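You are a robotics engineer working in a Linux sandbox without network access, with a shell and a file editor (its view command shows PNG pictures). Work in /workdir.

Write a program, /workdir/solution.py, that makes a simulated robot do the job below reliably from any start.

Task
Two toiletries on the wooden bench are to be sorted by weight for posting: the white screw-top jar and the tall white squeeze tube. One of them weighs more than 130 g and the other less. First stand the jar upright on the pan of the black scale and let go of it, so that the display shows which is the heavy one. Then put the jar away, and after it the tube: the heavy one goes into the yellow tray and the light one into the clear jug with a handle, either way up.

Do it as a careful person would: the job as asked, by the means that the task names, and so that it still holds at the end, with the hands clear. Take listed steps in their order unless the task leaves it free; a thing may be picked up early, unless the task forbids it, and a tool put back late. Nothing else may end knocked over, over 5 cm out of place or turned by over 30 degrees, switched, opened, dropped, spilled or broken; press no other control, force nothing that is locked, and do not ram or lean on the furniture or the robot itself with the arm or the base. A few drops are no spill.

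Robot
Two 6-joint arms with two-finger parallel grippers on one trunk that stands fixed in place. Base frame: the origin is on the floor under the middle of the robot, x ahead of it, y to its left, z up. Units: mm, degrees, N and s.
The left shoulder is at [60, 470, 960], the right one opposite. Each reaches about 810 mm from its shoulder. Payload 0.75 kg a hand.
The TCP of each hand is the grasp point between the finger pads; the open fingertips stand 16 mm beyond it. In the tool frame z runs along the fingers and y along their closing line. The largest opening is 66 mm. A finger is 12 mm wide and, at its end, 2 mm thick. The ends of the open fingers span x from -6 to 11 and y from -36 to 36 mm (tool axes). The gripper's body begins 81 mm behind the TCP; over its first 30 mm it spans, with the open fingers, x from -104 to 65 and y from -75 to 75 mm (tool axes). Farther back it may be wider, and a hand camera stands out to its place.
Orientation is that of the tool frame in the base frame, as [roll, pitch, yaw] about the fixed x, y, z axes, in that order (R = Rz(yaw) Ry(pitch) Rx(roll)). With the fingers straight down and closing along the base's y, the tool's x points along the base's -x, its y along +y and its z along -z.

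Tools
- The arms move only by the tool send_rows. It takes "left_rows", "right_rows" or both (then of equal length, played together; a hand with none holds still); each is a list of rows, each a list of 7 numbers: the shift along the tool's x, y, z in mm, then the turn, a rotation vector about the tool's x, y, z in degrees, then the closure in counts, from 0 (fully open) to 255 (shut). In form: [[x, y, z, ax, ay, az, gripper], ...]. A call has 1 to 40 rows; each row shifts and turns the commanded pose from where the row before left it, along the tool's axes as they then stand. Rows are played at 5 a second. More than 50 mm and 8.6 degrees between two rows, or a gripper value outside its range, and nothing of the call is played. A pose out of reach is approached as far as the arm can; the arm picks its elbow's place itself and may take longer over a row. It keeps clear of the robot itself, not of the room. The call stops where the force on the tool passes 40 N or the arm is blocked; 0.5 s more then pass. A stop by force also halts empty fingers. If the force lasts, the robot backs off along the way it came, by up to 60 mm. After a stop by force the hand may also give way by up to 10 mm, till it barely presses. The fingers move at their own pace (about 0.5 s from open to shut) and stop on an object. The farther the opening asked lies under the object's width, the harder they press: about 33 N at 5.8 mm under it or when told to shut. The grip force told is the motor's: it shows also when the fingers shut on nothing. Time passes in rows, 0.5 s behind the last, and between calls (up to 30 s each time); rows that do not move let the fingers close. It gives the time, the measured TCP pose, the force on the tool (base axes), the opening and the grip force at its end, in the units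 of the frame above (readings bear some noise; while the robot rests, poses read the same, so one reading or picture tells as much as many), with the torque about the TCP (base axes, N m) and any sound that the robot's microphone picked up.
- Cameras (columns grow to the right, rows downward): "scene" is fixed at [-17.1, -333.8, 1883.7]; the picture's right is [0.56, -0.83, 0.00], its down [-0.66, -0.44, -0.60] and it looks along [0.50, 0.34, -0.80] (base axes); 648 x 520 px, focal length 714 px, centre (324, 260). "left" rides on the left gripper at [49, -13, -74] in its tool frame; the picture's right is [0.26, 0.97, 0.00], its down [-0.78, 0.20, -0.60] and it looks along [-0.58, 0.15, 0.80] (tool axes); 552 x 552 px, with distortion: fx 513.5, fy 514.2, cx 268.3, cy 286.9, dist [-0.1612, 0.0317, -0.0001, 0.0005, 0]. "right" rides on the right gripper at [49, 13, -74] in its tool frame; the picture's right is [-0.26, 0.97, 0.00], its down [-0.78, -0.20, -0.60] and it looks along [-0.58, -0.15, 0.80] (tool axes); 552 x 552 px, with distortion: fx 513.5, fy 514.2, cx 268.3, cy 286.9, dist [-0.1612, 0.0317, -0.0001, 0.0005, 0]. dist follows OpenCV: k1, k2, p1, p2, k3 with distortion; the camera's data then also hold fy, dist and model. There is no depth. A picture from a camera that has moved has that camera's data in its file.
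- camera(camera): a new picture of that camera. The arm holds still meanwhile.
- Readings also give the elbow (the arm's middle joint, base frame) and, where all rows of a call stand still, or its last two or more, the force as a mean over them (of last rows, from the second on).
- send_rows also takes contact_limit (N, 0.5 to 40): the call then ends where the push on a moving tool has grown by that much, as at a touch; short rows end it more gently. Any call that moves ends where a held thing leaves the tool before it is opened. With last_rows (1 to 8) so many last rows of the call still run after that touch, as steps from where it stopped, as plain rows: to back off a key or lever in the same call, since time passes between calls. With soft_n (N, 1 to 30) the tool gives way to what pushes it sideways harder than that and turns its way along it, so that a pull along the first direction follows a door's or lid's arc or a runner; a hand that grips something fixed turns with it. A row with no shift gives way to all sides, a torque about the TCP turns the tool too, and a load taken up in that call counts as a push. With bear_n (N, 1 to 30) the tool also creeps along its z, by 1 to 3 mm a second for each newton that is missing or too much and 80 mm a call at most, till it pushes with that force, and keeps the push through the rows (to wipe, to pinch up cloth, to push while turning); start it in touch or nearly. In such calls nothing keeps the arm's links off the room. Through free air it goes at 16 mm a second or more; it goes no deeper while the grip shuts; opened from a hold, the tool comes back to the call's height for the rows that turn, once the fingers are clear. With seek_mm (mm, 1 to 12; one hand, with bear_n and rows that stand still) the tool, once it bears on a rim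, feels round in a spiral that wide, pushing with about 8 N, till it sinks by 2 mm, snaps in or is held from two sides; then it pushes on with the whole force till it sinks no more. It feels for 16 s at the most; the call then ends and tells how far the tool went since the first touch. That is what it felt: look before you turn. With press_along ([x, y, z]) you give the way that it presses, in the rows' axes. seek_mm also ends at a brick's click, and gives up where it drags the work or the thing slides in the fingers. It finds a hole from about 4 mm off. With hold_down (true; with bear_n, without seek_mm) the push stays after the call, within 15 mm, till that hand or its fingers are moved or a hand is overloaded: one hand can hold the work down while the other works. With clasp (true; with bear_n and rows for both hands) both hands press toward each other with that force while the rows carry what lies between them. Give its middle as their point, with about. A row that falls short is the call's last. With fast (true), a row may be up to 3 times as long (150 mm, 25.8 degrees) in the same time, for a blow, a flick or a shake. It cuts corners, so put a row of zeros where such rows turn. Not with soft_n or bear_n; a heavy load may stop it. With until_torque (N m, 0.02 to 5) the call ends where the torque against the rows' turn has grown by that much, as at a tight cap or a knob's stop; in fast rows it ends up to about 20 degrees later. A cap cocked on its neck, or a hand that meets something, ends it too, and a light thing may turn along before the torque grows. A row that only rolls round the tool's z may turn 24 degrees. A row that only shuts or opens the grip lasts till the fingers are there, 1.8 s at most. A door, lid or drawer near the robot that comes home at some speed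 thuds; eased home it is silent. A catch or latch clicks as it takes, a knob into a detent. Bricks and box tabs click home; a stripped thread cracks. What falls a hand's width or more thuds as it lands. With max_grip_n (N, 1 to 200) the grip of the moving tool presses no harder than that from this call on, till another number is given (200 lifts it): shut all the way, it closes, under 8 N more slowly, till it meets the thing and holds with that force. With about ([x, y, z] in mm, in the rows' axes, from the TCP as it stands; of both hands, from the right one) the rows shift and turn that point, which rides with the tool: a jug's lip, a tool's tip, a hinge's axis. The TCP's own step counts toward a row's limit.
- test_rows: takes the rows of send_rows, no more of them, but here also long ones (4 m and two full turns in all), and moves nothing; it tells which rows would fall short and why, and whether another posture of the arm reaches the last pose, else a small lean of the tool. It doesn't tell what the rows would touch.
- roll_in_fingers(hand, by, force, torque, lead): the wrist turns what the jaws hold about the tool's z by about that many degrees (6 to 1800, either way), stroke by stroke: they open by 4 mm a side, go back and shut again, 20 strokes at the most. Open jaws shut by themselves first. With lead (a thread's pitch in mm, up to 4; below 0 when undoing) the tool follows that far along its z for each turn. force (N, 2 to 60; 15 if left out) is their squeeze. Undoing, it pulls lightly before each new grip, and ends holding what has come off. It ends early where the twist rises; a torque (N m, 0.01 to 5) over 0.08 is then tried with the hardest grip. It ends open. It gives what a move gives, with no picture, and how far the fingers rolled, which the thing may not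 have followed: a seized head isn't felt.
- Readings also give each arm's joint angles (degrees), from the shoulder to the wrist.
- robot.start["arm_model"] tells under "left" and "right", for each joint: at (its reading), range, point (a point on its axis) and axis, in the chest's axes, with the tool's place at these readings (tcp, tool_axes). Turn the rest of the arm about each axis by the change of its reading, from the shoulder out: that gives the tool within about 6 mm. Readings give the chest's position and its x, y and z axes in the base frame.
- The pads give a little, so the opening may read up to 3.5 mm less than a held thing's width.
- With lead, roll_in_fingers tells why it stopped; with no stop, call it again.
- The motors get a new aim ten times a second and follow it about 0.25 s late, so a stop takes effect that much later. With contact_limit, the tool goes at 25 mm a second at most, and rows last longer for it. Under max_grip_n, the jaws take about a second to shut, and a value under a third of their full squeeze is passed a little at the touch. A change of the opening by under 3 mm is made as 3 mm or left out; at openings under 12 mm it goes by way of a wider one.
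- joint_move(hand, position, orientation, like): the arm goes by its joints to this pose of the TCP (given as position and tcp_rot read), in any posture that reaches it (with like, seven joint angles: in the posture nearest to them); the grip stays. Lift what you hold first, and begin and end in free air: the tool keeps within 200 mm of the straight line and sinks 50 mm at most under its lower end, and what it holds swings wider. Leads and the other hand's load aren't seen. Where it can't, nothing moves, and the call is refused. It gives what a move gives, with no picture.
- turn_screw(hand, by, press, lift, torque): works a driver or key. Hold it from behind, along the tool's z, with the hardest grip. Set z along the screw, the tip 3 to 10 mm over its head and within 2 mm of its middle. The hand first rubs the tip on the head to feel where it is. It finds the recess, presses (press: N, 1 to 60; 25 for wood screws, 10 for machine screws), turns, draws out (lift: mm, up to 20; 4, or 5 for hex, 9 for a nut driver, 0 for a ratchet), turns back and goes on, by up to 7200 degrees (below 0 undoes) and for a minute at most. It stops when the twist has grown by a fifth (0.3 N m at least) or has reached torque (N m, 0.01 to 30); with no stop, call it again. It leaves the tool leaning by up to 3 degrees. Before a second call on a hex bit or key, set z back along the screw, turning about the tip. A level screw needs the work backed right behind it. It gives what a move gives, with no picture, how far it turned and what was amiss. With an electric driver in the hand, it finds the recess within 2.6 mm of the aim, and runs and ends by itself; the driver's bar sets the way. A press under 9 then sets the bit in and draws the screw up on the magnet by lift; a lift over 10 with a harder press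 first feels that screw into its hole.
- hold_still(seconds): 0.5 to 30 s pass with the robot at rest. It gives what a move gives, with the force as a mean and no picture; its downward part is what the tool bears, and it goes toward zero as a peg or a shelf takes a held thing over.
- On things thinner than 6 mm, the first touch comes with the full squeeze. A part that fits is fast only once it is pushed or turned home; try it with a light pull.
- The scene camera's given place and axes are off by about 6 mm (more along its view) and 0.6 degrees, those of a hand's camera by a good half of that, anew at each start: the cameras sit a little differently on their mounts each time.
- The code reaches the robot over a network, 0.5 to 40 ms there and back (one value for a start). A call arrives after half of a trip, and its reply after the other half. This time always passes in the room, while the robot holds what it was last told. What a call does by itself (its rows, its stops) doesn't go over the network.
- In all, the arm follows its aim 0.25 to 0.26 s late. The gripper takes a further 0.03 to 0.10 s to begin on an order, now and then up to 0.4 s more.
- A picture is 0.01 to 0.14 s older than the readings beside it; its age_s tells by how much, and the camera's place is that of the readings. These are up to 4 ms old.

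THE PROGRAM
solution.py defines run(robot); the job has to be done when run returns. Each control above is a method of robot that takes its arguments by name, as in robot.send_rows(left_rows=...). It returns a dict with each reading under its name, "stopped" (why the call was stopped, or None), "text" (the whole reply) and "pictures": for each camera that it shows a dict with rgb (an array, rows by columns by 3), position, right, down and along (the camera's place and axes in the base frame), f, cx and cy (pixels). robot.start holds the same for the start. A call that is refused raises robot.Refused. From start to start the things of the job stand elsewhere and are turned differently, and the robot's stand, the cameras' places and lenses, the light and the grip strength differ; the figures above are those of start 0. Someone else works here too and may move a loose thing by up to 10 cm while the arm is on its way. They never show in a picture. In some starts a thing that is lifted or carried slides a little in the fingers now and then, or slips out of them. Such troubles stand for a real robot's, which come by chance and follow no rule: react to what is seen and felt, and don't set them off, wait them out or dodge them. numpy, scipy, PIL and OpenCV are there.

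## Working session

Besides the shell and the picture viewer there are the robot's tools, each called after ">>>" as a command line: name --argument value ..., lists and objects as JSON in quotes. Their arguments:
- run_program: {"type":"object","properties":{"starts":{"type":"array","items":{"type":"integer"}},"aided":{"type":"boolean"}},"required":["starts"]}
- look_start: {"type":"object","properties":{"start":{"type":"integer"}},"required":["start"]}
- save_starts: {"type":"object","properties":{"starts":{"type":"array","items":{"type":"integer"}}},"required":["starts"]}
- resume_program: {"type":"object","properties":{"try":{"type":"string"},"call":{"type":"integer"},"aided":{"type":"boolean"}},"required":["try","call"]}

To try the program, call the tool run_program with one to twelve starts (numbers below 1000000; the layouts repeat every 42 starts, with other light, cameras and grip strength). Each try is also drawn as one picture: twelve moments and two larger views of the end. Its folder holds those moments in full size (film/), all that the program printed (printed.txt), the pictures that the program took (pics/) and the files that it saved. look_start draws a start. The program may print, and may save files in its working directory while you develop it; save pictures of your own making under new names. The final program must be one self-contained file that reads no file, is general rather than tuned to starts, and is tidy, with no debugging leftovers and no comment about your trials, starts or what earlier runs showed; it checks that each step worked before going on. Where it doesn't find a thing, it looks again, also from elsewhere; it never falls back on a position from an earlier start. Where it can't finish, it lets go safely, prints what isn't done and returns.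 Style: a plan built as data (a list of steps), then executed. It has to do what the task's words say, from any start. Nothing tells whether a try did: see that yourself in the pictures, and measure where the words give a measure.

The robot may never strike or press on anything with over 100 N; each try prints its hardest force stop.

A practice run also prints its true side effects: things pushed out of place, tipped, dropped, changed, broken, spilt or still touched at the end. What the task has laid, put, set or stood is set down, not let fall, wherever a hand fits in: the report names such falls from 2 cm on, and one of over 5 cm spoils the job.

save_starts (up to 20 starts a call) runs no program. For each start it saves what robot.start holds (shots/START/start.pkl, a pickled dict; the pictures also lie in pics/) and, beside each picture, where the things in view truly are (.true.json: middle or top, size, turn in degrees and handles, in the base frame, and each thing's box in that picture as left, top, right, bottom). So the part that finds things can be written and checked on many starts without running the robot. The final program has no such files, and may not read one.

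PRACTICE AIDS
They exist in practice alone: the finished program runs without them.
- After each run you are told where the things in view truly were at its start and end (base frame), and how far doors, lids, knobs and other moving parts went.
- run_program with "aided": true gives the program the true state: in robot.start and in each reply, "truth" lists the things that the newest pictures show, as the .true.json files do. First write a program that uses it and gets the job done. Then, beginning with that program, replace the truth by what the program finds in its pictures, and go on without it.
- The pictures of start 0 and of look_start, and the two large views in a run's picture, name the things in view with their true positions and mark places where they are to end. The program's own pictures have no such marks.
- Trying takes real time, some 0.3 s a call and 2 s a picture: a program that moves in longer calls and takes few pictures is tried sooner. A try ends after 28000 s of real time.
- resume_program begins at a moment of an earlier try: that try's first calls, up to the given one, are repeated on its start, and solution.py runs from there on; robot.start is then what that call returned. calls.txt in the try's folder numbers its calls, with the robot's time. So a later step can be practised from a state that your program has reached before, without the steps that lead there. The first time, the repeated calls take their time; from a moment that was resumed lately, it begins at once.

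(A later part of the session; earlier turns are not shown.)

```bash
cd /workdir; cat src/45_display.py src/50_arm.py
```

```text
# ---------------------------------------------------------------- the scale's display

LETTERING = {"012345": """
...+###++.. ....+##+... ...+####+.. ...+###++.. ......+##+. ..#######+.
..+######+. ..+####+... ..#######+. .+#######+. .....+###+. .+########.
.+###++##+. .+#####+... .+##+++###. .###+++###. ....+####+. .+##+......
.+##+..+##. .+#++##+... .+##...+##+ .##+...###. ....#####+. .+##+......
.###...+##+ ....+##+... .......+##+ .......+##. ...+##+##+. .+##+......
.###...+##+ ....+##+... ......+###. ......+##+. ..+##++##+. .+######+..
.###...+##+ ....+##+... ......###+. ....+###+.. ..##+.+##+. .+########.
.###...+##+ ....+##+... ....+###+.. ....####+.. .+##..+##+. .+##+++###+
.###...+##+ ....+##+... ...+###+... .....++###. +##+..+##+. .......+##+
.###...+##+ ....+##+... ..+###+.... .......+##+ +###++####+ .......+###
.###...+##+ ....+##+... ..###+..... ++++...+##+ +########## .+++...+###
.+##+..###. ....+##+... .+##+...... +###+..+##+ .++++++##++ .###+..+##+
..#######+. .++#######+ +#########+ .+########. ......+##+. .+########.
..+#####+.. .+######### +#########+ ..#######+. ......+##+. ..+######+.
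....++++... ..+++++++++ .+++++++++. ...+++++... .......++.. ...+++++...
""", "6789g": """
...+####+.. .+########+ ...+####+.. ...+###+... ...........
..+######+. .#########+ .+#######+. .+#######+. ...........
.+###++###. .++++++###+ .+##+.+###+ .+##+++##+. ...........
.+##+..+++. .......##+. .###...+##+ .###...+##. ...++++.+++
.###....... ......+##.. .###+..+##+ +##+...+##+ .+########+
.##+++#++.. .....+##+.. .+##+++###. +##+...+##+ .+###++###+
+########+. .....###... ..+######.. .###+..###+ +###...+##+
+####++###+ ....+##+... ..+######+. .+########+ +##+...+##+
+###...+##+ ....###.... .+##+..+##+ ..+#######+ +##+...+##+
+###...+##+ ...+##+.... +###...+##+ ...+++.+##+ +##+...+##+
.###...+##+ ...+##+.... +##+...+##+ .......+##+ +##+...+##+
.+##+..+##+ ...###+.... .###...+##+ .+##+.+###. +###+..###+
.+########. ...###..... .+###++###+ .+#######+. .+########+
..+######+. ..+###..... ..+######+. ..+#####+.. ..+####+##+
....++++... ...+++..... ...+++++... ...++++.... ...+++.+##+
........... ........... ........... ........... .+++...+##+
........... ........... ........... ........... .+##+++###+
........... ........... ........... ........... ..#######+.
........... ........... ........... ........... ...++++++..
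"""}
DISPLAY_HALF = (10, 27.5)
DISPLAY_SLACK = 6


def glyph(letter):
    """Ink of one letter of the display, at two pixels to the mm."""
    letters = next(key for key in LETTERING if letter in key)
    rows = [row.split()[letters.index(letter)] for row in LETTERING[letters].strip().splitlines()]
    ink = np.zeros((19, 11), np.float32)
    ink[:len(rows)] = [[".+#".index(mark) / 2 for mark in row] for row in rows]
    return cv2.resize(ink, None, fx=2, fy=2)


@lru_cache(maxsize=None)
def display_faces():
    """The display's ink for each weight from 0 to 999 g."""
    glyphs = {letter: glyph(letter) for letter in "0123456789g"}
    glyphs[" "] = np.zeros((38, 12), np.float32)
    height, width = (round(4 * half) for half in DISPLAY_HALF)
    faces = []
    for grams in range(1000):
        text = np.hstack([glyphs[letter] for letter in f"{grams} g"])
        wide, tall = (1.025, 1.0) if grams > 99 else (1.1, 1.07)
        placing = np.array([[wide, 0, (width - wide * text.shape[1]) / 2],
                            [0, tall, (height - tall * text.shape[0]) / 2]])
        faces.append(cv2.warpAffine(text, placing, (width, height)))
    return faces


def standardised(images):
    """The images as unit vectors, less their slow changes of brightness."""
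    rows = np.array([(image - cv2.blur(image, (31, 31))).ravel() for image in images])
    rows -= rows.mean(1, keepdims=True)
    return rows / (np.linalg.norm(rows, axis=1, keepdims=True) + 1e-6)


def read_display(view, scale, free):
    """The grams shown, or None unless it is clear on which side of the limit they are."""
    height, width = display_faces()[0].shape
    down, right = np.mgrid[:height + 2 * DISPLAY_SLACK, :width + 2 * DISPLAY_SLACK] / 2
    face = np.dstack([DISPLAY_X + down.mean() - down, right.mean() - right,
                      np.full(down.shape, KINDS["scale"].floor)])
    pixels = view.project(apply(inverse(view.camera) @ scale, face))
    if sample(free, pixels).mean() < 0.97:
        return None
    light = sample(view.rgb.mean(2), pixels)
    blur_x, blur_y = (0.8 / np.linalg.norm(np.diff(pixels, axis=axis), axis=2).mean() for axis in (1, 0))
    faces = [cv2.GaussianBlur(ink, (0, 0), blur_x, sigmaY=blur_y) for ink in display_faces()]
    known = standardised(faces)
    corners = list(np.ndindex(2 * DISPLAY_SLACK + 1, 2 * DISPLAY_SLACK + 1))
    matches = known @ standardised(-light[y:y + height, x:x + width] for y, x in corners).T
    rough, corner = np.unravel_index(matches.argmax(), matches.shape)
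    warp = np.float32([[1, 0, corners[corner][1]], [0, 1, corners[corner][0]]])
    try:
        warp = cv2.findTransformECC(faces[rough], -light, warp, cv2.MOTION_AFFINE)[1]
    except cv2.error:
        return None
    aligned = cv2.warpAffine(-light, warp, (width, height), borderMode=cv2.BORDER_REPLICATE,
                             flags=cv2.INTER_LINEAR | cv2.WARP_INVERSE_MAP)
    matches = known @ standardised([aligned])[0]
    grams = int(matches.argmax())
    rivals = (np.arange(len(known)) > LIMIT_G) != (grams > LIMIT_G)
    # 1 if the picture differs from a rival just as the best match does, 0 if it is halfway.
    lead = (matches[grams] - matches[rivals]) / (1 - known[rivals] @ known[grams])
    # A number whose first digit is washed out would seem to stand off the middle.
    middle = np.array([width / 2, height / 2])
    is_centred = np.abs(warp @ (*middle, 1) - middle - DISPLAY_SLACK).max() < DISPLAY_SLACK
    is_clear = is_centred and matches[grams] > 0.87 and lead.min() > 0.55
    return grams if is_clear else None


# ---------------------------------------------------------------- the arms

UPPER_ARM, FOREARM, WRIST = 305.9, 300.0, 199.8
# Waist, shoulder, elbow, forearm roll, wrist bend, hand roll. The elbow stays bent,
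# since near full stretch the joints' friction reads as a large force on the tool.
JOINT_RANGES = np.array([(-120, -60, 29, -135, 9, -165), (120, 78, 135, 135, 121, 165)])
EASY_STRETCH = 574
PARK_JOINTS = np.array([65, -8, 80, 0, 108, 0])
# Offsets: of each joint from its reading, then of the scene camera's frame from the base's.
OFFSET_VARIANCE = np.diag(np.array([1.3, 0.8, 0.8, 2.8, 2.3, 1.8, 12, 12, 1.5]) ** 2)
LOOK_SPREADS = np.array([3, 3, 2, 0.5, 0.5, 0.5])


def facing(heading, tilt):
    """Tool axes with the fingers tilted from straight down toward a heading."""
    return rotation((0, 0, heading)) @ rotation((0, 180 - tilt, 0))


def joint_lag(joints, forward, loaded):
    """How far each joint rests from its command, after turning forward or back."""
    shoulder, forearm, hand = np.radians(np.cumsum(joints[[1, 2, 4]]))
    elbow_lever = FOREARM * np.sin(forearm) + WRIST * np.sin(hand)
    levers = np.array([0, UPPER_ARM * np.sin(shoulder) + elbow_lever, elbow_lever, 0, 0, 0]) / 500
    lag = np.where(forward, (-0.22, -0.15, -0.5, -0.4, -0.2, -0.4), (0.22, 0, 0.65, 0.4, 0.5, 0.4))
    lag[1] += 0 if forward[1] else 2.3 * levers[1]
    return lag + 0.25 * levers * loaded


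class Arm:
    """One arm. `hand` is where the tool truly is: its reading, set right by the camera.

    The pictures teach it the offsets; `slack` is what these leave over at the last look.
    """

    def __init__(self, robot, side):
        self.robot, self.side = robot, side
        self.shoulder = SHOULDERS[side]
        self.park_joints = PARK_JOINTS * (np.sign(self.shoulder[1]), 1, 1, 1, 1, 1)
        self.offsets, self.variance, self.slack = np.zeros(9), OFFSET_VARIANCE, np.eye(4)
        self.closure, self.cargo, self.in_hand, self.pad_give = 0, None, None, 0
        self.forward = np.ones(6, bool)
        self.learned_lag = np.zeros((2, 6))
        self.take_readings(robot.start)
        self.command = self.reading
        view = View(robot.start["pictures"][side])
        self.given_mount = inverse(self.reading) @ view.camera
        self.mount = self.fit_mount(view)

    def take_readings(self, reply):
        turn = Rotation.from_euler("xyz", reply[f"{self.side}_tcp_rot"], degrees=True)
        self.reading = pose(reply[f"{self.side}_position"], turn.as_matrix())
        self.opening = reply[f"{self.side}_opening"]

    def fit_mount(self, view):
        """The camera's place on the hand, from where the fingers show in its picture."""
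        def mount(x):
            return self.given_mount @ pose(x[:3], x[3:])
        term = Term(view, fingers(self.opening, False), lambda x: inverse(mount(x)), view.free)
        return mount(fit([term], (3, 3, 3, 0.35, 0.35, 0.35), (40, 30, 20, 12, 8, 5, 3)))

    def solve(self, tools):
        """Joint angles at which the motors read a pose, or each pose of a stack."""
        x, y, z = np.moveaxis(tools[..., :3, 3] - WRIST * tools[..., :3, 2] - self.shoulder, -1, 0)
        cosine = (x * x + y * y + z * z - UPPER_ARM ** 2 - FOREARM ** 2) / (2 * UPPER_ARM * FOREARM)
        waist, elbow = np.arctan2(y, x), np.arccos(np.clip(cosine, -1, 1))
        shoulder = np.arctan2(np.hypot(x, y), z) - np.arctan2(
            FOREARM * np.sin(elbow), UPPER_ARM + FOREARM * np.cos(elbow))
        forearm = Rotation.from_euler("ZY", np.stack([waist, shoulder + elbow], -1)).as_matrix()
        wrist = np.swapaxes(forearm, -1, -2) @ tools[..., :3, :3]
        return np.degrees(np.stack([
            waist, shoulder, elbow, np.arctan2(wrist[..., 1, 2], wrist[..., 0, 2]),
            np.arccos(np.clip(wrist[..., 2, 2], -1, 1)),
            np.arctan2(wrist[..., 2, 1], -wrist[..., 2, 0])], -1))

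    def links(self, joints):
        """The elbow, the wrist and the tool's pose as the motors would read them."""
        upper = rotation((0, 0, joints[0])) @ rotation((0, joints[1], 0))
        lower = upper @ rotation((0, joints[2], 0))
        tool = lower @ Rotation.from_euler("ZYZ", joints[3:], degrees=True).as_matrix()
        elbow = self.shoulder + UPPER_ARM * upper[:, 2]
        wrist = elbow + FOREARM * lower[:, 2]
        return elbow, wrist, pose(wrist + WRIST * tool[:, 2], tool)

    @property
    def joints(self):
        return self.solve(self.reading)

    def modelled(self, joints, offsets):
        return pose(offsets[6:]) @ self.links(joints + offsets[:6])[2]

    def hand_at(self, joints):
        return self.modelled(joints, self.offsets) @ self.slack

    @property
    def hand(self):
        return self.hand_at(self.joints)

    def joints_for(self, hands):
        """Joint readings at which the hand is at a pose, or at each pose of a stack."""
        tools = pose(-self.offsets[6:]) @ np.asarray(hands) @ inverse(self.slack)
        return self.solve(tools) - self.offsets[:6]

    def slopes(self):
        """How the hand's pose changes with each offset."""
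        here = self.modelled(self.joints, self.offsets)
        return np.column_stack([difference(here, self.modelled(self.joints, self.offsets + step)) / 0.1
                                for step in 0.1 * np.eye(len(self.offsets))])

    def doubt(self):
        """By how much the hand may be shifted and turned from where it is thought to be."""
        slopes = self.slopes()
        return np.sqrt(np.diag(slopes @ self.variance @ slopes.T) + LOOK_SPREADS ** 2)

    def learn(self, hand):
        """Update the offsets from the pose that a picture shows, as a Kalman filter does."""
        slopes = self.slopes()
        gain = self.variance @ slopes.T @ np.linalg.inv(
            slopes @ self.variance @ slopes.T + np.diag(LOOK_SPREADS ** 2))
        self.offsets = self.offsets + gain @ difference(self.modelled(self.joints, self.offsets), hand)
        self.variance = self.variance - gain @ slopes @ self.variance + 0.003 * OFFSET_VARIANCE
        self.slack = inverse(self.modelled(self.joints, self.offsets)) @ hand

    def forearms(self, hands):
        """Points along the forearm for each pose of a stack."""
        waist, shoulder = np.radians(self.joints_for(hands)[:, :2]).T
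        upward = np.c_[np.sin(shoulder) * np.cos(waist), np.sin(shoulder) * np.sin(waist),
                       np.cos(shoulder)]
        elbows = self.shoulder + self.offsets[6:] + UPPER_ARM * upward
        return np.linspace(elbows, hands[:, :3, 3] - WRIST * hands[:, :3, 2], 12, axis=1)

    def strain(self, hands):
        """A cost for each pose that grows toward the joints' limits and is infinite beyond."""
        joints = self.joints_for(hands)
        cost = ((np.maximum(44 - joints[..., 2], 0) / 8) ** 2
                + (np.maximum(22 - joints[..., 4], 0) / 10) ** 2
                + (joints[..., 3] / 90) ** 2 + (joints[..., 5] / 90) ** 2)
        is_within = ((joints > JOINT_RANGES[0]) & (joints < JOINT_RANGES[1])).all(-1)
        return np.where(is_within, cost, np.inf)

    def heading_to(self, point):
        return np.degrees(np.arctan2(point[1] - self.shoulder[1], point[0] - self.shoulder[0]))

    def lifted(self, hand, height):
        """The pose raised, and drawn in as far as needed to stay in easy reach."""
        wrist = self.links(self.joints_for(hand))[1] - self.shoulder
        stretch, radius = max(np.linalg.norm(wrist), EASY_STRETCH), np.hypot(*wrist[:2])
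        allowed = np.sqrt(max(stretch ** 2 - (wrist[2] + height) ** 2, 0))
        return nudged(hand, (*(wrist[:2] * min(allowed / radius - 1, 0)), height))

    def swing(self, start, end, step):
        """Poses from one to the other, with each joint turning one way only."""
        first, last = self.joints_for(start), self.joints_for(end)
        count = int(max(distance(start, end), 4 * np.abs(last - first).max()) / step) + 1
        return [self.hand_at(joints) for joints in np.linspace(first, last, count + 1)[1:]]

    def rows_to(self, goal):
        """The rows that take the commanded pose to the goal; they must be sent next."""
        rows = []
        for command in between(self.command, goal, 45, 8):
            step = inverse(self.command) @ command
            rows.append([*step[:3, 3].tolist(), *rotation_vector(step).tolist(), self.closure])
            self.command = command
        return rows

    def send(self, rows):
        for first in range(0, len(rows), 40):
            reply = self.robot.send_rows(**{f"{self.side}_rows": rows[first:first + 40]})
            self.take_readings(reply)
            if reply["stopped"]:
                self.command = self.reading
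                raise Setback(f"the {self.side} arm {reply['stopped']}")

    def follow(self, hands, learn=True):
        """Move through the poses, commanding each joint ahead by its lag."""
        rows = []
        start = turning_points = self.joints
        for joints in self.joints_for(hands):
            advance = np.where(self.forward, 1, -1) * (joints - turning_points)
            self.forward = self.forward ^ (advance < -0.3)
            turning_points = np.where((advance > 0) | (advance < -0.3), joints, turning_points)
            lag = joint_lag(joints, self.forward, self.cargo is not None)
            lag += self.learned_lag[self.forward.astype(int), range(6)]
            rows += self.rows_to(self.links(joints - lag)[2])
        self.send(rows)
        if learn:
            miss = (self.joints - joints) * (np.abs(turning_points - start) > 0.1)
            self.learned_lag[self.forward.astype(int), range(6)] += 0.9 * miss
            self.learned_lag = np.clip(self.learned_lag, -1.5, 1.5)

    def go_straight(self, goal, step, tolerance=None):
        """Move along a line; with a tolerance, make up for what is still missing."""
        self.follow(between(self.hand, goal, step, 3))
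        for _ in range(3):
            if tolerance is None or distance(self.hand, goal) < tolerance:
                break
            self.follow([goal])

    def sink_onto(self, goal):
        """Go down in small steps until what the hand holds is borne, near the goal's height.

        The hand then stays behind its command. Friction does the same for a few steps,
        so it takes a longer stall to count where the hand is still too high.
        """
        commands, above = [self.command] * 2, self.hand[2, 3] - goal[2, 3]
        for height in np.arange(above - 4, -32, -4):
            self.follow([raised(goal, height)], learn=False)
            before, above = above, self.hand[2, 3] - goal[2, 3]
            if before - above < 1.5 and above - height > (8 if above < 4 else 24):
                self.send(self.rows_to(commands[-2]))
                return
            commands.append(self.command)
        raise Setback(f"nothing bears the {self.cargo}")

    def set_opening(self, opening):
        self.closure = round(255 * (1 - opening / FULL_OPENING))
        self.send([[0] * 6 + [self.closure]] * 2)

    def hide_in(self, scene, free, margin, with_cargo=True):
        """Blank the arm out of the scene picture's free pixels."""
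        elbow, wrist, _ = self.links(self.joints + self.offsets[:6])
        links = Shape([rod(self.shoulder, elbow, 60), rod(elbow, wrist, ARM_RADIUS)])
        scene.cover(free, links, pose(self.offsets[6:]), margin)
        scene.cover(free, PALM, self.hand, margin)
        scene.cover(free, fingers(round(self.opening)), self.hand, margin)
        if self.cargo and with_cargo:
            scene.cover(free, KINDS[self.cargo].shape, self.hand @ self.in_hand, margin)
```

```bash
cd /workdir; cat src/60_plan.py; cat dev/wrap.py
```

```text
# ---------------------------------------------------------------- choosing poses and routes

APPROACH = 95
ROUTE_ROOM = 24
ANY_SIDE = tuple(range(0, 360, 15))
FLAT_SIDES = (0, 180, 10, -10, 170, 190, 20, -20, 160, 200)


@dataclass(eq=False)
class Hold:
    """A way to hold a thing: how high on it the fingertips reach, and from which sides."""
    tips: float
    sides: tuple
    cost: float
    width: float
    shallow: float = 0
    end: np.ndarray = field(default_factory=pose)


HOLDS = {
    "jar": (Hold(52, ANY_SIDE, 0, 50), Hold(61, ANY_SIDE, 0.7, 50), Hold(86, ANY_SIDE, 2, 45),
            Hold(93, ANY_SIDE, 4, 45), Hold(52, ANY_SIDE, 3, 50, shallow=8)),
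    "tube": (Hold(100, FLAT_SIDES, 0, 17), Hold(126, FLAT_SIDES, 0.3, 12),
             Hold(136, FLAT_SIDES, 1, 10), Hold(146, FLAT_SIDES, 2.5, 8),
             Hold(35, ANY_SIDE, 5, 30, shallow=8),
             Hold(128, ANY_SIDE, 5, 30, shallow=8, end=KINDS["tube"].upended),
             Hold(144, ANY_SIDE, 5, 30, shallow=8, end=KINDS["tube"].upended)),
}


@dataclass
class Landing:
    """Where a thing can be stood: spots with their costs, and the upright way down to them."""
    spots: np.ndarray
    costs: np.ndarray
    run_in: float


@dataclass
class Grasp:
    arm: Arm
    hold: Hold
    hand: np.ndarray
    on_thing: np.ndarray
    cost: float


class Space:
    """The free room among the things on the bench."""

    def __init__(self, bench, without=None):
        self.bench, self.without = bench, without

    def gap(self, points):
        return np.minimum(self.bench.gaps(points, self.without), points[..., 2] - BENCH_Z).min(-1)

    def room(self, arm, hands, opening, cargo=None):
        """For each pose, the least spare distance around the arm, the fingers and the cargo."""
        hands = np.reshape(hands, (-1, 4, 4))
        gaps = [self.gap(arm.forearms(hands)) - ARM_RADIUS + 10,
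                self.gap(apply(hands, PALM.skin)) - 6,
                self.gap(apply(hands, fingers(round(opening)).skin))]
        if cargo is not None:
            gaps.append(self.gap(apply(hands, cargo)))
        return np.min(gaps, axis=0)

    def cheapest(self, arm, hands, costs, opening, backs, bound):
        """Index and total of the pose whose cost and lack of room add up to the least.

        The room is also taken with the hand drawn back along its fingers by each of `backs`.
        """
        best, order = None, np.argsort(costs)
        for first in range(0, len(order), 12):
            batch = order[first:first + 12]
            batch = batch[costs[batch] < bound]
            if not len(batch):
                break
            room = np.min([self.room(arm, hands[batch] @ pose((0, 0, -back)), opening)
                           for back in backs], axis=0)
            totals = costs[batch] + 10 * np.maximum(1 - room / ROUTE_ROOM, 0) ** 2
            totals[room < 2] = np.inf
            if totals.min() < bound:
                best, bound = batch[totals.argmin()], totals.min()
        return best, np.inf if best is None else bound

    def route(self, arm, goal, step, cargo=None):
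        """The lowest way to the goal that keeps clear of things: up, across and down."""
        start = arm.hand
        ends = list(zip((start, goal), self.room(arm, (start, goal), arm.opening, cargo)))
        heights = start[2, 3], goal[2, 3]
        levels = [max(heights) + rise for rise in (0, 20, 45, 75, 110, 150, 200)]
        best, least_lack = None, np.inf
        for level in [None] + levels:
            corners = [start, goal]
            if level:
                corners[1:1] = [arm.lifted(end, level - end[2, 3]) for end in corners
                                if level > end[2, 3] + 1]
            if not np.isfinite(arm.strain(corners[1:])).all():
                continue
            legs = list(zip(corners, corners[1:]))
            checks = [hand for leg in legs for hand in arm.swing(*leg, 12)]
            rooms = self.room(arm, checks, arm.opening, cargo)
            wanted = [min(ROUTE_ROOM, *(room - 2 + 0.3 * distance(hand, end) for end, room in ends))
                      for hand in checks]
            lack = max(np.max(wanted - rooms), 0)
            if lack < least_lack and rooms.min() > min(6, ends[0][1] - 2, ends[1][1] - 2):
                best = [hand for leg in legs for hand in (*arm.swing(*leg, step), leg[1])]
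                least_lack = lack
            if least_lack == 0:
                break
        if best is None:
            raise Setback(f"the {arm.side} arm finds no free way")
        return best


def reaches(spots):
    """Level distance of each spot from each shoulder."""
    return np.array([np.linalg.norm((spots - at)[..., :2], axis=-1) for at in SHOULDERS.values()])


def landing(bench, holder):
    """The spots on the scale's pan, in the tray or in the jug."""
    kind = KINDS[holder]
    if holder == "scale":
        offsets = np.array(list(product(range(-36, 37, 18), range(-36, 37, 18), (0,))))
        leeway = (22, 22, 1)
    elif holder == "tray":
        offsets = np.array(list(product(range(-40, 41, 20), (-12, 0, 12), (0,))))
        leeway = (30, 15, 1)
    else:
        # The fingers may not fit into the jug's mouth all the way down.
        offsets = np.outer((0, 5, 9, 13, 17, 22), (0, 0, 1))
        leeway = (1, 1, 4)
    centre = (PAN_X if holder == "scale" else 0, 0, kind.floor)
    spots = apply(bench.frames[holder], offsets + centre)
    costs = ((offsets / leeway) ** 2).sum(1)
    if holder == "scale":
        # Either hand may have to fetch the thing from there.
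        costs += ((np.maximum(reaches(spots) - 710, 0) / 25) ** 2).sum(0)
    return Landing(spots, costs - costs.min(), kind.height - kind.floor + 22)


def stopover(bench, holder):
    """Bare spots among the things, from which the hand nearest the holder can go on."""
    places = np.array([frame[:2, 3] for frame in bench.first_frames.values()])
    spots = grid(places.min(0) + (0, -60), places.max(0) + (0, 60), 25)
    spots = np.c_[spots, np.full(len(spots), BENCH_Z)]
    covered = np.any([bench.over(name, spots[:, :2]) for name in bench.frames], axis=0)
    gaps = np.min([bench.gaps(spots + (0, 0, z)) for z in (20, 60, 100)], axis=0)
    side = reaches(bench.middle(holder)).argmin()
    costs = ((reaches(spots)[side] - 500) / 90) ** 2 + ((70 - gaps) / 10) ** 2
    is_bare = ~covered & (gaps > 45)
    return Landing(spots[is_bare], costs[is_bare], 25)


def choose_placing(space, arm, in_hand, opening, goal, bound=60):
    """The hand's pose that stands a held thing on one of the spots, and the cost of it."""
    spins = np.array([pose(turn=(0, 0, spin)) for spin in range(0, 360, 10)]) @ inverse(in_hand)
    hands = np.tile(spins, (len(goal.spots), 1, 1))
    hands[:, :3, 3] += np.repeat(goal.spots, len(spins), axis=0)
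    if not len(hands):
        return None, np.inf
    costs = np.repeat(goal.costs, len(spins))
    costs += (arm.strain(hands) + arm.strain(pose((0, 0, goal.run_in)) @ hands)) / 2
    index, cost = space.cheapest(arm, hands, costs, opening + 6, (0, 45), bound)
    return None if index is None else hands[index], cost


def grasps(arm, name, frame):
    """For each hold and tilt, the costs and poses of taking the thing from each side."""
    for hold, tilt in product(HOLDS[name], range(15, 90, 5)):
        at = (0, 0, hold.tips + 16 * np.cos(np.radians(tilt)))
        on_thing = np.array([hold.end @ pose(at, facing(side, tilt)) for side in hold.sides])
        on_thing = on_thing @ pose((0, 0, -hold.shallow))
        hands = frame @ on_thing
        costs = arm.strain(hands) + arm.strain(hands @ pose((0, 0, -APPROACH))) / 2
        costs += hold.cost + ((tilt - 40) / 30) ** 2 + (hands[:, 2, 1] / 0.15) ** 2
        if hold.sides is FLAT_SIDES:
            costs += (np.sin(np.radians(hold.sides)) / 0.3) ** 2
        if np.isfinite(costs).any() and KINDS[name].shape.gaps(apply(on_thing[0], PALM.skin)).min() > 14:
            yield costs, hold, hands, on_thing


def choose_grasp(bench, arms, name, goal):
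    """The cheapest grasp from which the same hand can also stand the thing at the goal."""
    space = Space(bench, without=name)
    options = [(arm, *option) for arm in arms for option in grasps(arm, name, bench.frames[name])]
    best, bound = None, 45
    for arm, costs, hold, hands, on_thing in sorted(options, key=lambda option: option[1].min()):
        index, cost = space.cheapest(arm, hands, costs, FULL_OPENING, (0, APPROACH / 2, APPROACH), bound)
        if index is not None:
            in_hand = inverse(on_thing[index]) @ hold.end
            cost += choose_placing(space, arm, in_hand, hold.width, goal, bound - cost)[1]
            if cost < bound:
                best, bound = Grasp(arm, hold, hands[index], on_thing[index], cost), cost
    return best


def vantages(bench, arm, point, best_range):
    """Poses from which the hand's camera looks at a point, the handiest first."""
    space, options = Space(bench), []
    for farther, tilt, aside in product((0, 50, 110, 190), (-10, 0, 10, 20, 30), (0, -22, 22, -45, 45)):
        axes = pose(turn=facing(arm.heading_to(point) + aside, tilt))
        back = apply(axes @ arm.mount, (0, 0, best_range + farther))
        hand = nudged(axes, point - back)
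        cost = arm.strain(hand) + farther / 40 + ((tilt - 8) / 14) ** 2 + (aside / 35) ** 2
        options.append((float(cost), hand))
    options.sort(key=lambda option: option[0])
    return (hand for cost, hand in options
            if np.isfinite(cost) and space.room(arm, hand, FULL_OPENING)[0] > 34)




# ======== development wrapper
import pickle as _pk, time as _time, traceback as _tb, copy as _cp, builtins as _bi
_LOG = []
_OUT = []
def print(*a):
    _OUT.append(f"[{len(_LOG)}] " + " ".join(map(str, a))); _bi.print(_OUT[-1][:170])
class _Proxy:
    def __init__(s, r):
        s.r = r; s.start = r.start; s.Refused = r.Refused; s.job = None
    def _state(s):
        j = s.job
        if j is None: return None
        return dict(frames=_cp.deepcopy(j.bench.frames), arms={a.side: dict(hand=a.hand, reading=a.reading, offsets=a.offsets.copy(), slack=a.slack.copy(), trace=getattr(a,'trace',None), mount=a.mount, given=a.given_mount, cargo=a.cargo, in_hand=a.in_hand, opening=a.opening, command=a.command, forward=a.forward.copy(), lag=a.learned_lag.copy()) for a in j.arms})
    def _call(s, name, k):
        st = s._state(); where = [f.name for f in _tb.extract_stack()[:-2]]; where = where[where.index("attempt") + 1:] if "attempt" in where else where[-3:]
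        o = getattr(s.r, name)(**k)
        lite = dict(o); lite["pictures"] = {c: {a: b for a, b in p.items() if a != "rgb"} for c, p in o.get("pictures", {}).items()}
        _LOG.append(dict(name=name, args=k, reply=lite, state=st, where=where, cpu=_time.process_time()))
        return o
    def send_rows(s, **k): return s._call("send_rows", k)
    def camera(s, **k): return s._call("camera", k)
_run = run
_init = Job.__init__
def _job_init(self, robot):
    _init(self, robot); robot.job = self
Job.__init__ = _job_init
#EXTRA
def run(robot):
    p = _Proxy(robot)
    try: _run(p)
    except Exception: print("CRASH", _tb.format_exc()[-400:]); _bi.print(_tb.format_exc()[-600:])
    _pk.dump(dict(start=robot.start, log=_LOG, out=_OUT, end=p._state()), open("log.pkl", "wb"))
```

```bash
cd /workdir; cat src/70_job.py
```

```text
# ---------------------------------------------------------------- seeing from the hand

HAND_REACHES = (20, 14, 10, 7, 5, 3, 2, 2)


def register(bench, arm, view, scene, target):
    """Set the hand's pose right from the known things in its picture.

    The target's own place is refined along with it.
    What the hand holds counts as the scene camera sees it.
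    """
    frames, now = dict(bench.frames), arm.hand
    spreads = np.r_[1.2 * arm.doubt(), 6, 6, 10]

    def hand(x):
        return nudged(now, x[:3], x[3:6])

    def placed(name, x):
        if name == arm.cargo:
            return hand(x) @ arm.in_hand
        return nudged(frames[name], (x[6], x[7], 0), (0, 0, x[8])) if name == target else frames[name]

    def from_hand(name):
        return Term(view, KINDS[name].shape, lambda x: inverse(hand(x) @ arm.mount) @ placed(name, x),
                    bench.unhidden(view, name, frames[name]))

    def from_scene(name, free):
        return Term(scene, KINDS[name].shape, lambda x: inverse(scene.camera) @ placed(name, x), free, 0.4)

    def settle(start):
        view.camera = hand(start) @ arm.mount
        terms = [from_hand(name) for name in frames] + scene_terms
        x = fit(terms, spreads, HAND_REACHES, start)
        return sum(term.evidence(x) for term in terms) - 0.01 * np.sum((x / spreads) ** 2), x

    scene_terms = []
    if target in frames:
        scene_terms.append(from_scene(target, bench.unhidden(scene, target, frames[target])))
    if arm.cargo:
        beside_arm = scene.valid.copy()
        arm.hide_in(scene, beside_arm, 1, with_cargo=False)
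        scene_terms.append(from_scene(arm.cargo, beside_arm))
    cameras = rough_cameras(view, frames, now @ arm.mount, spreads[:3].max(), 2.5 * spreads[3:6].max())
    starts = [np.r_[difference(now, camera @ inverse(arm.mount)), 0, 0, 0] for camera in cameras]
    evidence, x = max(map(settle, [np.zeros(9), *starts]), key=lambda result: result[0])
    if evidence < 0.15:
        view.camera = now @ arm.mount
        return
    view.camera = hand(x) @ arm.mount
    arm.learn(hand(x))
    if target in frames and bench.judge(view, target, placed(target, x)).support > 0.35:
        bench.frames[target] = placed(target, x)


def pinched_width(name, in_hand):
    """How thick the thing is between the finger pads."""
    x, y, z = apply(in_hand, KINDS[name].shape.skin).T
    pinched = y[(np.abs(x - 4) < 8) & (np.abs(z + 6) < 22)]
    return np.ptp(pinched) if len(pinched) else 0


def find_in_hand(arm, view, is_flat):
    """The held thing's pose in the hand, allowing for its sliding and swinging in the fingers.

    Only such slides are considered as agree with the fingers' opening. A thing held by its
    flat sides shows only its edge to the camera; it hangs, and its taper tells the slide.
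    """
    shape, to_camera = KINDS[arm.cargo].shape, inverse(arm.mount)
    down = -arm.hand[2, :3] * (1, 0, 1)
    down /= np.linalg.norm(down)

    def moved(x):
        shift = x[0] * down + x[1] * np.cross((0, 1, 0), down) + (0, x[2], 0)
        return pose(shift) @ pose(turn=x[3:]) @ arm.in_hand

    def rough_score(x):
        _, pixels, normals = view.outline(shape, to_camera @ moved(x), 2)
        return (sample(edges, pixels) * doubled(normals)).sum()

    def settle(start, freedom):
        term = Term(view, shape, lambda x: to_camera @ moved(start + x), view.free)
        x = fit([term], freedom, HAND_REACHES)
        return term.evidence(x) - 0.005 * np.sum(((start + x - least) / (8, 3, 1, 1.5, 5, 1.5)) ** 2), start + x

    slides = np.arange(0, 56, 2)
    misfits = np.array([abs(pinched_width(arm.cargo, moved((slide, 0, 0, 0, 0, 0))) - arm.pad_give - arm.opening)
                        for slide in slides])
    slides = slides[misfits < misfits.min() + 0.7]
    least = np.r_[0 if slides[0] == 0 else np.median(slides), np.zeros(5)]
    if is_flat:
        return moved(least)
    edges = view.soft_edges(6)
    guesses = np.array(list(product(slides, (-5, 0, 5), (0,), (0,), range(-20, 21, 10), (0,))))
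    scores = np.array([rough_score(x) for x in guesses])
    starts = [least, *guesses[peaks(guesses * (1, 1, 0, 0, 0.4, 0), scores, 5, 2)]]
    kept, _ = settle(least, (0.01, 0.01, 1, 1.5, 0.01, 1.5))
    best, x = max((settle(start, (3, 3, 1, 1.5, 5, 1.5)) for start in starts), key=lambda result: result[0])
    arm.trace = (least[0], kept, best, x)
    return moved(x if best > max(kept + 0.12, 0.1) else least)


def rough_cameras(view, frames, camera, span_mm, span_deg):
    """A few poses near the camera's at which the things' outlines meet edges best."""
    to_camera, points, tips = inverse(camera), [], []
    for name, frame in frames.items():
        own, pixels, normals = view.outline(KINDS[name].shape, to_camera @ frame, 7)
        depths = apply(to_camera @ frame, own)[:, 2:]
        near = (np.abs(pixels - view.centre) < 380).all(1) & (depths[:, 0] > 20)
        for store, places in ((points, pixels), (tips, pixels + normals)):
            store.append((np.c_[(places - view.centre) / view.focal, np.ones(len(own))] * depths)[near])
    points, tips = np.vstack(points), np.vstack(tips)
    if len(points) < 10:
        return []
    edges = view.soft_edges(4)
    angles = np.arange(-span_deg, span_deg + 0.1, 0.8)
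    turns = np.array(list(product(angles, angles, np.linspace(-span_deg, span_deg, 5) / 2)))
    matrices = Rotation.from_rotvec(turns, degrees=True).as_matrix().astype(np.float32)
    shifts = rosette(1.1 * span_mm)
    scores = []
    for shift in shifts @ camera[:3, :3]:
        pixels, ends = (view.project((p - shift).astype(np.float32) @ matrices) for p in (points, tips))
        scores.append((sample(edges, pixels) * doubled(ends - pixels)).sum((1, 2)))
    scores = np.array(scores)
    return [pose(shifts[scores[:, k].argmax()]) @ camera @ pose(turn=turns[k])
            for k in peaks(turns * (1, 1, 0.4), scores.max(0), 1.5, 3)]


# ---------------------------------------------------------------- the job

class Job:
    def __init__(self, robot):
        self.robot = robot
        self.arms = [Arm(robot, "left"), Arm(robot, "right")]
        self.bench = Bench()
        self.scene = self.first_scene = None
        self.destinations = {}
        self.grasp = None

    @property
    def carrier(self):
        return next((arm for arm in self.arms if arm.cargo), None)

    # Looking

    def picture(self, camera):
        return View(self.robot.camera(camera=camera)["pictures"][camera])

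    def look_at_scene(self):
        """A new scene picture; returns how each thing that is not in a hand was found."""
        self.scene = self.picture("scene")
        if self.first_scene:
            self.scene.camera = self.first_scene.camera
            self.scene.compare_with(self.first_scene)
        for arm in self.arms:
            arm.hide_in(self.scene, self.scene.free, 5)
        held = self.carrier and self.carrier.cargo
        return {name: self.bench.update(self.scene, name) for name in KINDS if name != held}

    def look_from_hand(self, arm, target=None):
        """A picture from the hand, which sets its pose and the target's place right."""
        view = self.picture(arm.side)
        arm.reading = view.camera @ inverse(arm.given_mount)
        view.camera = arm.hand @ arm.mount
        view.cover(view.free, fingers(round(arm.opening)), arm.hand, 8)
        if arm.cargo:
            arm.in_hand = find_in_hand(arm, view, self.grasp.hold.sides is FLAT_SIDES)
            view.cover(view.free, KINDS[arm.cargo].shape, arm.hand @ arm.in_hand, 8)
        register(self.bench, arm, view, self.scene, target)
        return view

    def search_with_hands(self, name):
        """Look over the bench from several places, beginning where the thing was last."""
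        places = [np.array([x, y, BENCH_Z]) for x, y in product((500, 650), (0, -250, 250))]
        if name in self.bench.frames:
            places.insert(0, self.bench.middle(name))
            del self.bench.frames[name]
        for place in places:
            for arm in sorted(self.arms, key=lambda arm: np.linalg.norm(arm.shoulder - place)):
                vantage = next(vantages(self.bench, arm, place, 420), None)
                if vantage is not None:
                    self.travel(arm, vantage)
                    view = self.look_from_hand(arm)
                    self.park(arm)
                    if self.bench.update(view, name) == "moved":
                        return
        raise Setback(f"the {name} is nowhere to be seen")

    def survey(self):
        """Find every thing, with the arms out of the way."""
        for arm in self.arms:
            self.park(arm)
        states = self.look_at_scene()
        if not self.first_scene and len(self.bench.frames) > 1:
            self.bench.calibrate(self.scene)
            self.first_scene, self.bench.first_frames = self.scene, dict(self.bench.frames)
        for name, state in states.items():
            if state == "lost":
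                self.search_with_hands(name)

    # Moving

    def travel(self, arm, goal):
        if arm.cargo:
            cargo = apply(arm.in_hand, KINDS[arm.cargo].shape.skin[::5])
            arm.follow(Space(self.bench).route(arm, goal, 18, cargo))
        else:
            arm.follow(Space(self.bench).route(arm, goal, 32))

    def park(self, arm):
        goal = arm.hand_at(arm.park_joints)
        if distance(arm.hand, goal) > 40:
            self.travel(arm, goal)

    def withdraw(self, arm, run_up=0):
        """Take the open fingers away from what they are around."""
        if run_up:
            arm.go_straight(arm.lifted(arm.hand, run_up), 10)
        for back, rise in ((APPROACH, 15), (60, 25), (30, 40), (0, 60)):
            goal = arm.lifted(arm.hand @ pose((0, 0, -back)), rise)
            if np.isfinite(arm.strain(goal)):
                arm.go_straight(goal, 14)
                break
        if arm.closure:
            arm.set_opening(FULL_OPENING)

    # Picking and placing

    def plan_grasp(self, name, holder):
        """A grasp that gets the thing to the holder, or else to a handier spot on the bench."""
        for spots in (landing, stopover):
            self.grasp = choose_grasp(self.bench, self.arms, name, spots(self.bench, holder))
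            if self.grasp:
                return self.grasp.arm
        raise Setback(f"no hand can get at the {name}")

    def aim(self, arm, name, is_close):
        """The grasp's pose after a fresh look. From close by, only the hand's pose is set right."""
        view = self.look_from_hand(arm, None if is_close else name)
        if self.bench.judge(view, name, self.bench.frames[name]).support < 0.3:
            raise Setback(f"the {name} is not in front of the hand")
        return self.bench.frames[name] @ self.grasp.on_thing

    def pick(self, name, holder):
        arm = self.plan_grasp(name, holder)
        vantage = next(vantages(self.bench, arm, self.bench.middle(name), 320), None)
        if vantage is not None:
            self.travel(arm, vantage)
            self.look_at_scene()
            self.look_from_hand(arm, name)
            if self.plan_grasp(name, holder) is not arm:
                raise Setback(f"the {name} is now for the other hand")
        self.travel(arm, self.grasp.hand @ pose((0, 0, -APPROACH)))
        if "moved" in self.look_at_scene().values():
            raise Setback("something on the bench was moved")
        arm.go_straight(self.aim(arm, name, False) @ pose((0, 0, -48)), 12, tolerance=3)
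        goal = self.aim(arm, name, True)
        for _ in range(3):
            arm.go_straight(goal, 9, tolerance=2.5)
            goal = self.aim(arm, name, True)
            if distance(arm.hand, goal) < 5:
                break
        self.grip_and_lift(arm, name)

    def grip_and_lift(self, arm, name):
        """Lift the thing a little; if it stays behind in the fingers, let go of it where it was."""
        middle, start = KINDS[name].shape.middle, self.bench.middle(name)
        self.grip(arm, name)
        gripped = apply(arm.in_hand, middle)
        arm.go_straight(raised(arm.hand, 30), 9)
        self.watch_cargo(arm)
        if np.linalg.norm(apply(arm.in_hand, middle) - gripped) > 15:
            arm.sink_onto(raised(arm.hand, start[2] - apply(arm.hand @ arm.in_hand, middle)[2]))
            self.release(arm)
            raise Setback(f"the {name} slid in the fingers")
        for holder in ("tray", "jug"):
            if self.bench.over(holder, start[:2]):
                arm.go_straight(raised(arm.hand, KINDS[holder].height), 9)

    def grip(self, arm, name):
        in_hand = inverse(arm.hand) @ self.bench.frames[name]
        arm.set_opening(0)
        # The fingers centre the thing between them and square it to their faces.
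        pinch = apply(in_hand, (0, 0, inverse(in_hand)[2, 3]))
        square = np.degrees(np.cross((0, 1, 0), in_hand[:3, 2]) * in_hand[1, 2])
        in_hand = pose(pinch * (1, 0, 1), square) @ pose(-pinch) @ in_hand
        width = pinched_width(name, in_hand)
        if not max(0.4 * width, 2) < arm.opening < width + 12:
            raise Setback(f"the fingers closed to {arm.opening} mm on the {name}")
        arm.cargo, arm.in_hand, arm.pad_give = name, in_hand, width - arm.opening
        del self.bench.frames[name]

    def watch_cargo(self, arm):
        """See how the thing sits in the hand and where that is; tell whether the bench is as it was."""
        if arm.opening < 2:
            raise Setback(f"the {arm.cargo} has slipped out")
        is_still = "moved" not in self.look_at_scene().values()
        self.look_from_hand(arm)
        return is_still

    def plan_placing(self, arm, holder, choices):
        """The hand's pose for setting its cargo down, and the upright way down to it."""
        in_hand = arm.in_hand @ self.grasp.hold.end
        for spots in choices:
            goal = spots(self.bench, holder)
            hand, _ = choose_placing(Space(self.bench), arm, in_hand, self.grasp.hold.width, goal)
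            if hand is not None:
                return hand, goal.run_in
        raise Setback(f"there is no place in reach for the {arm.cargo}")

    def release(self, arm):
        name, frame = arm.cargo, arm.hand @ arm.in_hand
        openings = np.minimum(arm.opening + np.array([26, 18, 10]), FULL_OPENING)
        roomy = [o for o in openings if Space(self.bench).room(arm, arm.hand, o)[0] > 4]
        arm.set_opening(max(roomy, default=openings[-1]))
        arm.cargo = None
        if is_upright(frame):
            ground = self.bench.ground(name, frame[None, :2, 3])[0]
            frame = pose((*frame[:2, 3], ground), rotation_vector(frame) * (0, 0, 1))
        self.bench.frames[name] = frame
        self.withdraw(arm, 0 if roomy else 30)

    def set_down(self, holder, choices=(landing, stopover)):
        arm = self.carrier
        goal, run_in = self.plan_placing(arm, holder, choices)
        standing = goal @ arm.in_hand
        self.travel(arm, raised(goal, run_in))
        for height in np.linspace(run_in, 18, int(run_in / 55) + 1):
            arm.go_straight(raised(standing @ inverse(arm.in_hand), height), 9, tolerance=5)
            if not self.watch_cargo(arm):
                raise Setback("something on the bench was moved")
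        goal, foot = standing @ inverse(arm.in_hand), (standing @ self.grasp.hold.end)[:3, 3]
        if foot[2] - self.bench.ground(arm.cargo, foot[None, :2])[0] < 1:
            arm.sink_onto(goal)
        else:
            arm.go_straight(goal, 4, tolerance=3)
        self.release(arm)

    def recover(self):
        """Bring the hands into a state from which a step can begin anew."""
        for arm in self.arms:
            if arm.cargo and arm.opening < 2:
                self.bench.frames[arm.cargo] = arm.hand @ arm.in_hand
                arm.cargo = None
            if arm.cargo:
                arm.go_straight(arm.lifted(arm.hand, 40), 9)
                self.watch_cargo(arm)
                continue
            if arm.closure:
                arm.set_opening(FULL_OPENING)
            if Space(self.bench).room(arm, arm.hand, arm.opening)[0] < 15:
                self.withdraw(arm)

    # The steps of the plan

    def put(self, name, holder):
        for _ in range(4):
            if not self.carrier:
                self.survey()
                if self.bench.holds(holder, name):
                    return
                self.pick(name, holder)
            self.set_down(holder)
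        raise Setback(f"the {name} does not stay where it is put")

    def weigh(self, name, other):
        self.put(name, "scale")
        grams = self.read_scale()
        print(f"The {name} weighs {grams} g.")
        heavy, light = (name, other) if grams > LIMIT_G else (other, name)
        self.destinations = {heavy: "tray", light: "jug"}

    def read_scale(self):
        display = apply(self.bench.frames["scale"], (DISPLAY_X, 0, KINDS["scale"].floor))
        for skip, arm in product((0, 3, 6), sorted(self.arms, key=lambda arm: arm.doubt().sum())):
            vantage = next(islice(vantages(self.bench, arm, display, 260), skip, None), None)
            if vantage is None:
                continue
            self.travel(arm, vantage)
            self.look_at_scene()
            view, scale = self.look_from_hand(arm, "scale"), self.bench.frames["scale"]
            grams = read_display(view, scale, self.bench.unhidden(view, "scale", scale))
            if grams:
                return grams
            self.park(arm)
        raise Setback("the display cannot be read")

    def put_away(self, name):
        self.put(name, self.destinations[name])

    def confirm(self, *names):
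        for name in names:
            self.put_away(name)

    def attempt(self, step):
        for tries in range(TRIES_PER_STEP):
            try:
                if tries:
                    self.recover()
                getattr(self, step.action)(*step.things)
                return True
            except (Setback, self.robot.Refused) as why:
                print(f"Setback at '{step.words}': {why}")
        return False

    def give_up(self):
        """Stand down what is still held, and clear the hands."""
        for _ in range(3):
            try:
                self.recover()
                if self.carrier:
                    self.set_down(self.destinations.get(self.carrier.cargo, "scale"), (stopover,))
                for arm in self.arms:
                    self.park(arm)
                return
            except (Setback, self.robot.Refused) as why:
                print(f"Setback at letting go: {why}")


@dataclass(frozen=True)
class Step:
    words: str
    action: str
    things: tuple = ()


TRIES_PER_STEP = 8
PLAN = [
    Step("find the things on the bench", "survey"),
    Step("stand the jar on the scale", "put", ("jar", "scale")),
    Step("read the jar's weight", "weigh", ("jar", "tube")),
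    Step("put the jar away", "put_away", ("jar",)),
    Step("put the tube away", "put_away", ("tube",)),
    Step("see that both are where they belong", "confirm", ("jar", "tube")),
]


def run(robot):
    job = Job(robot)
    for index, step in enumerate(PLAN):
        if not job.attempt(step):
            job.give_up()
            print("Not done:", "; ".join(left.words for left in PLAN[index:]))
            return
    print("Done:", ", ".join(f"the {name} is in the {holder}" for name, holder in job.destinations.items()))
```

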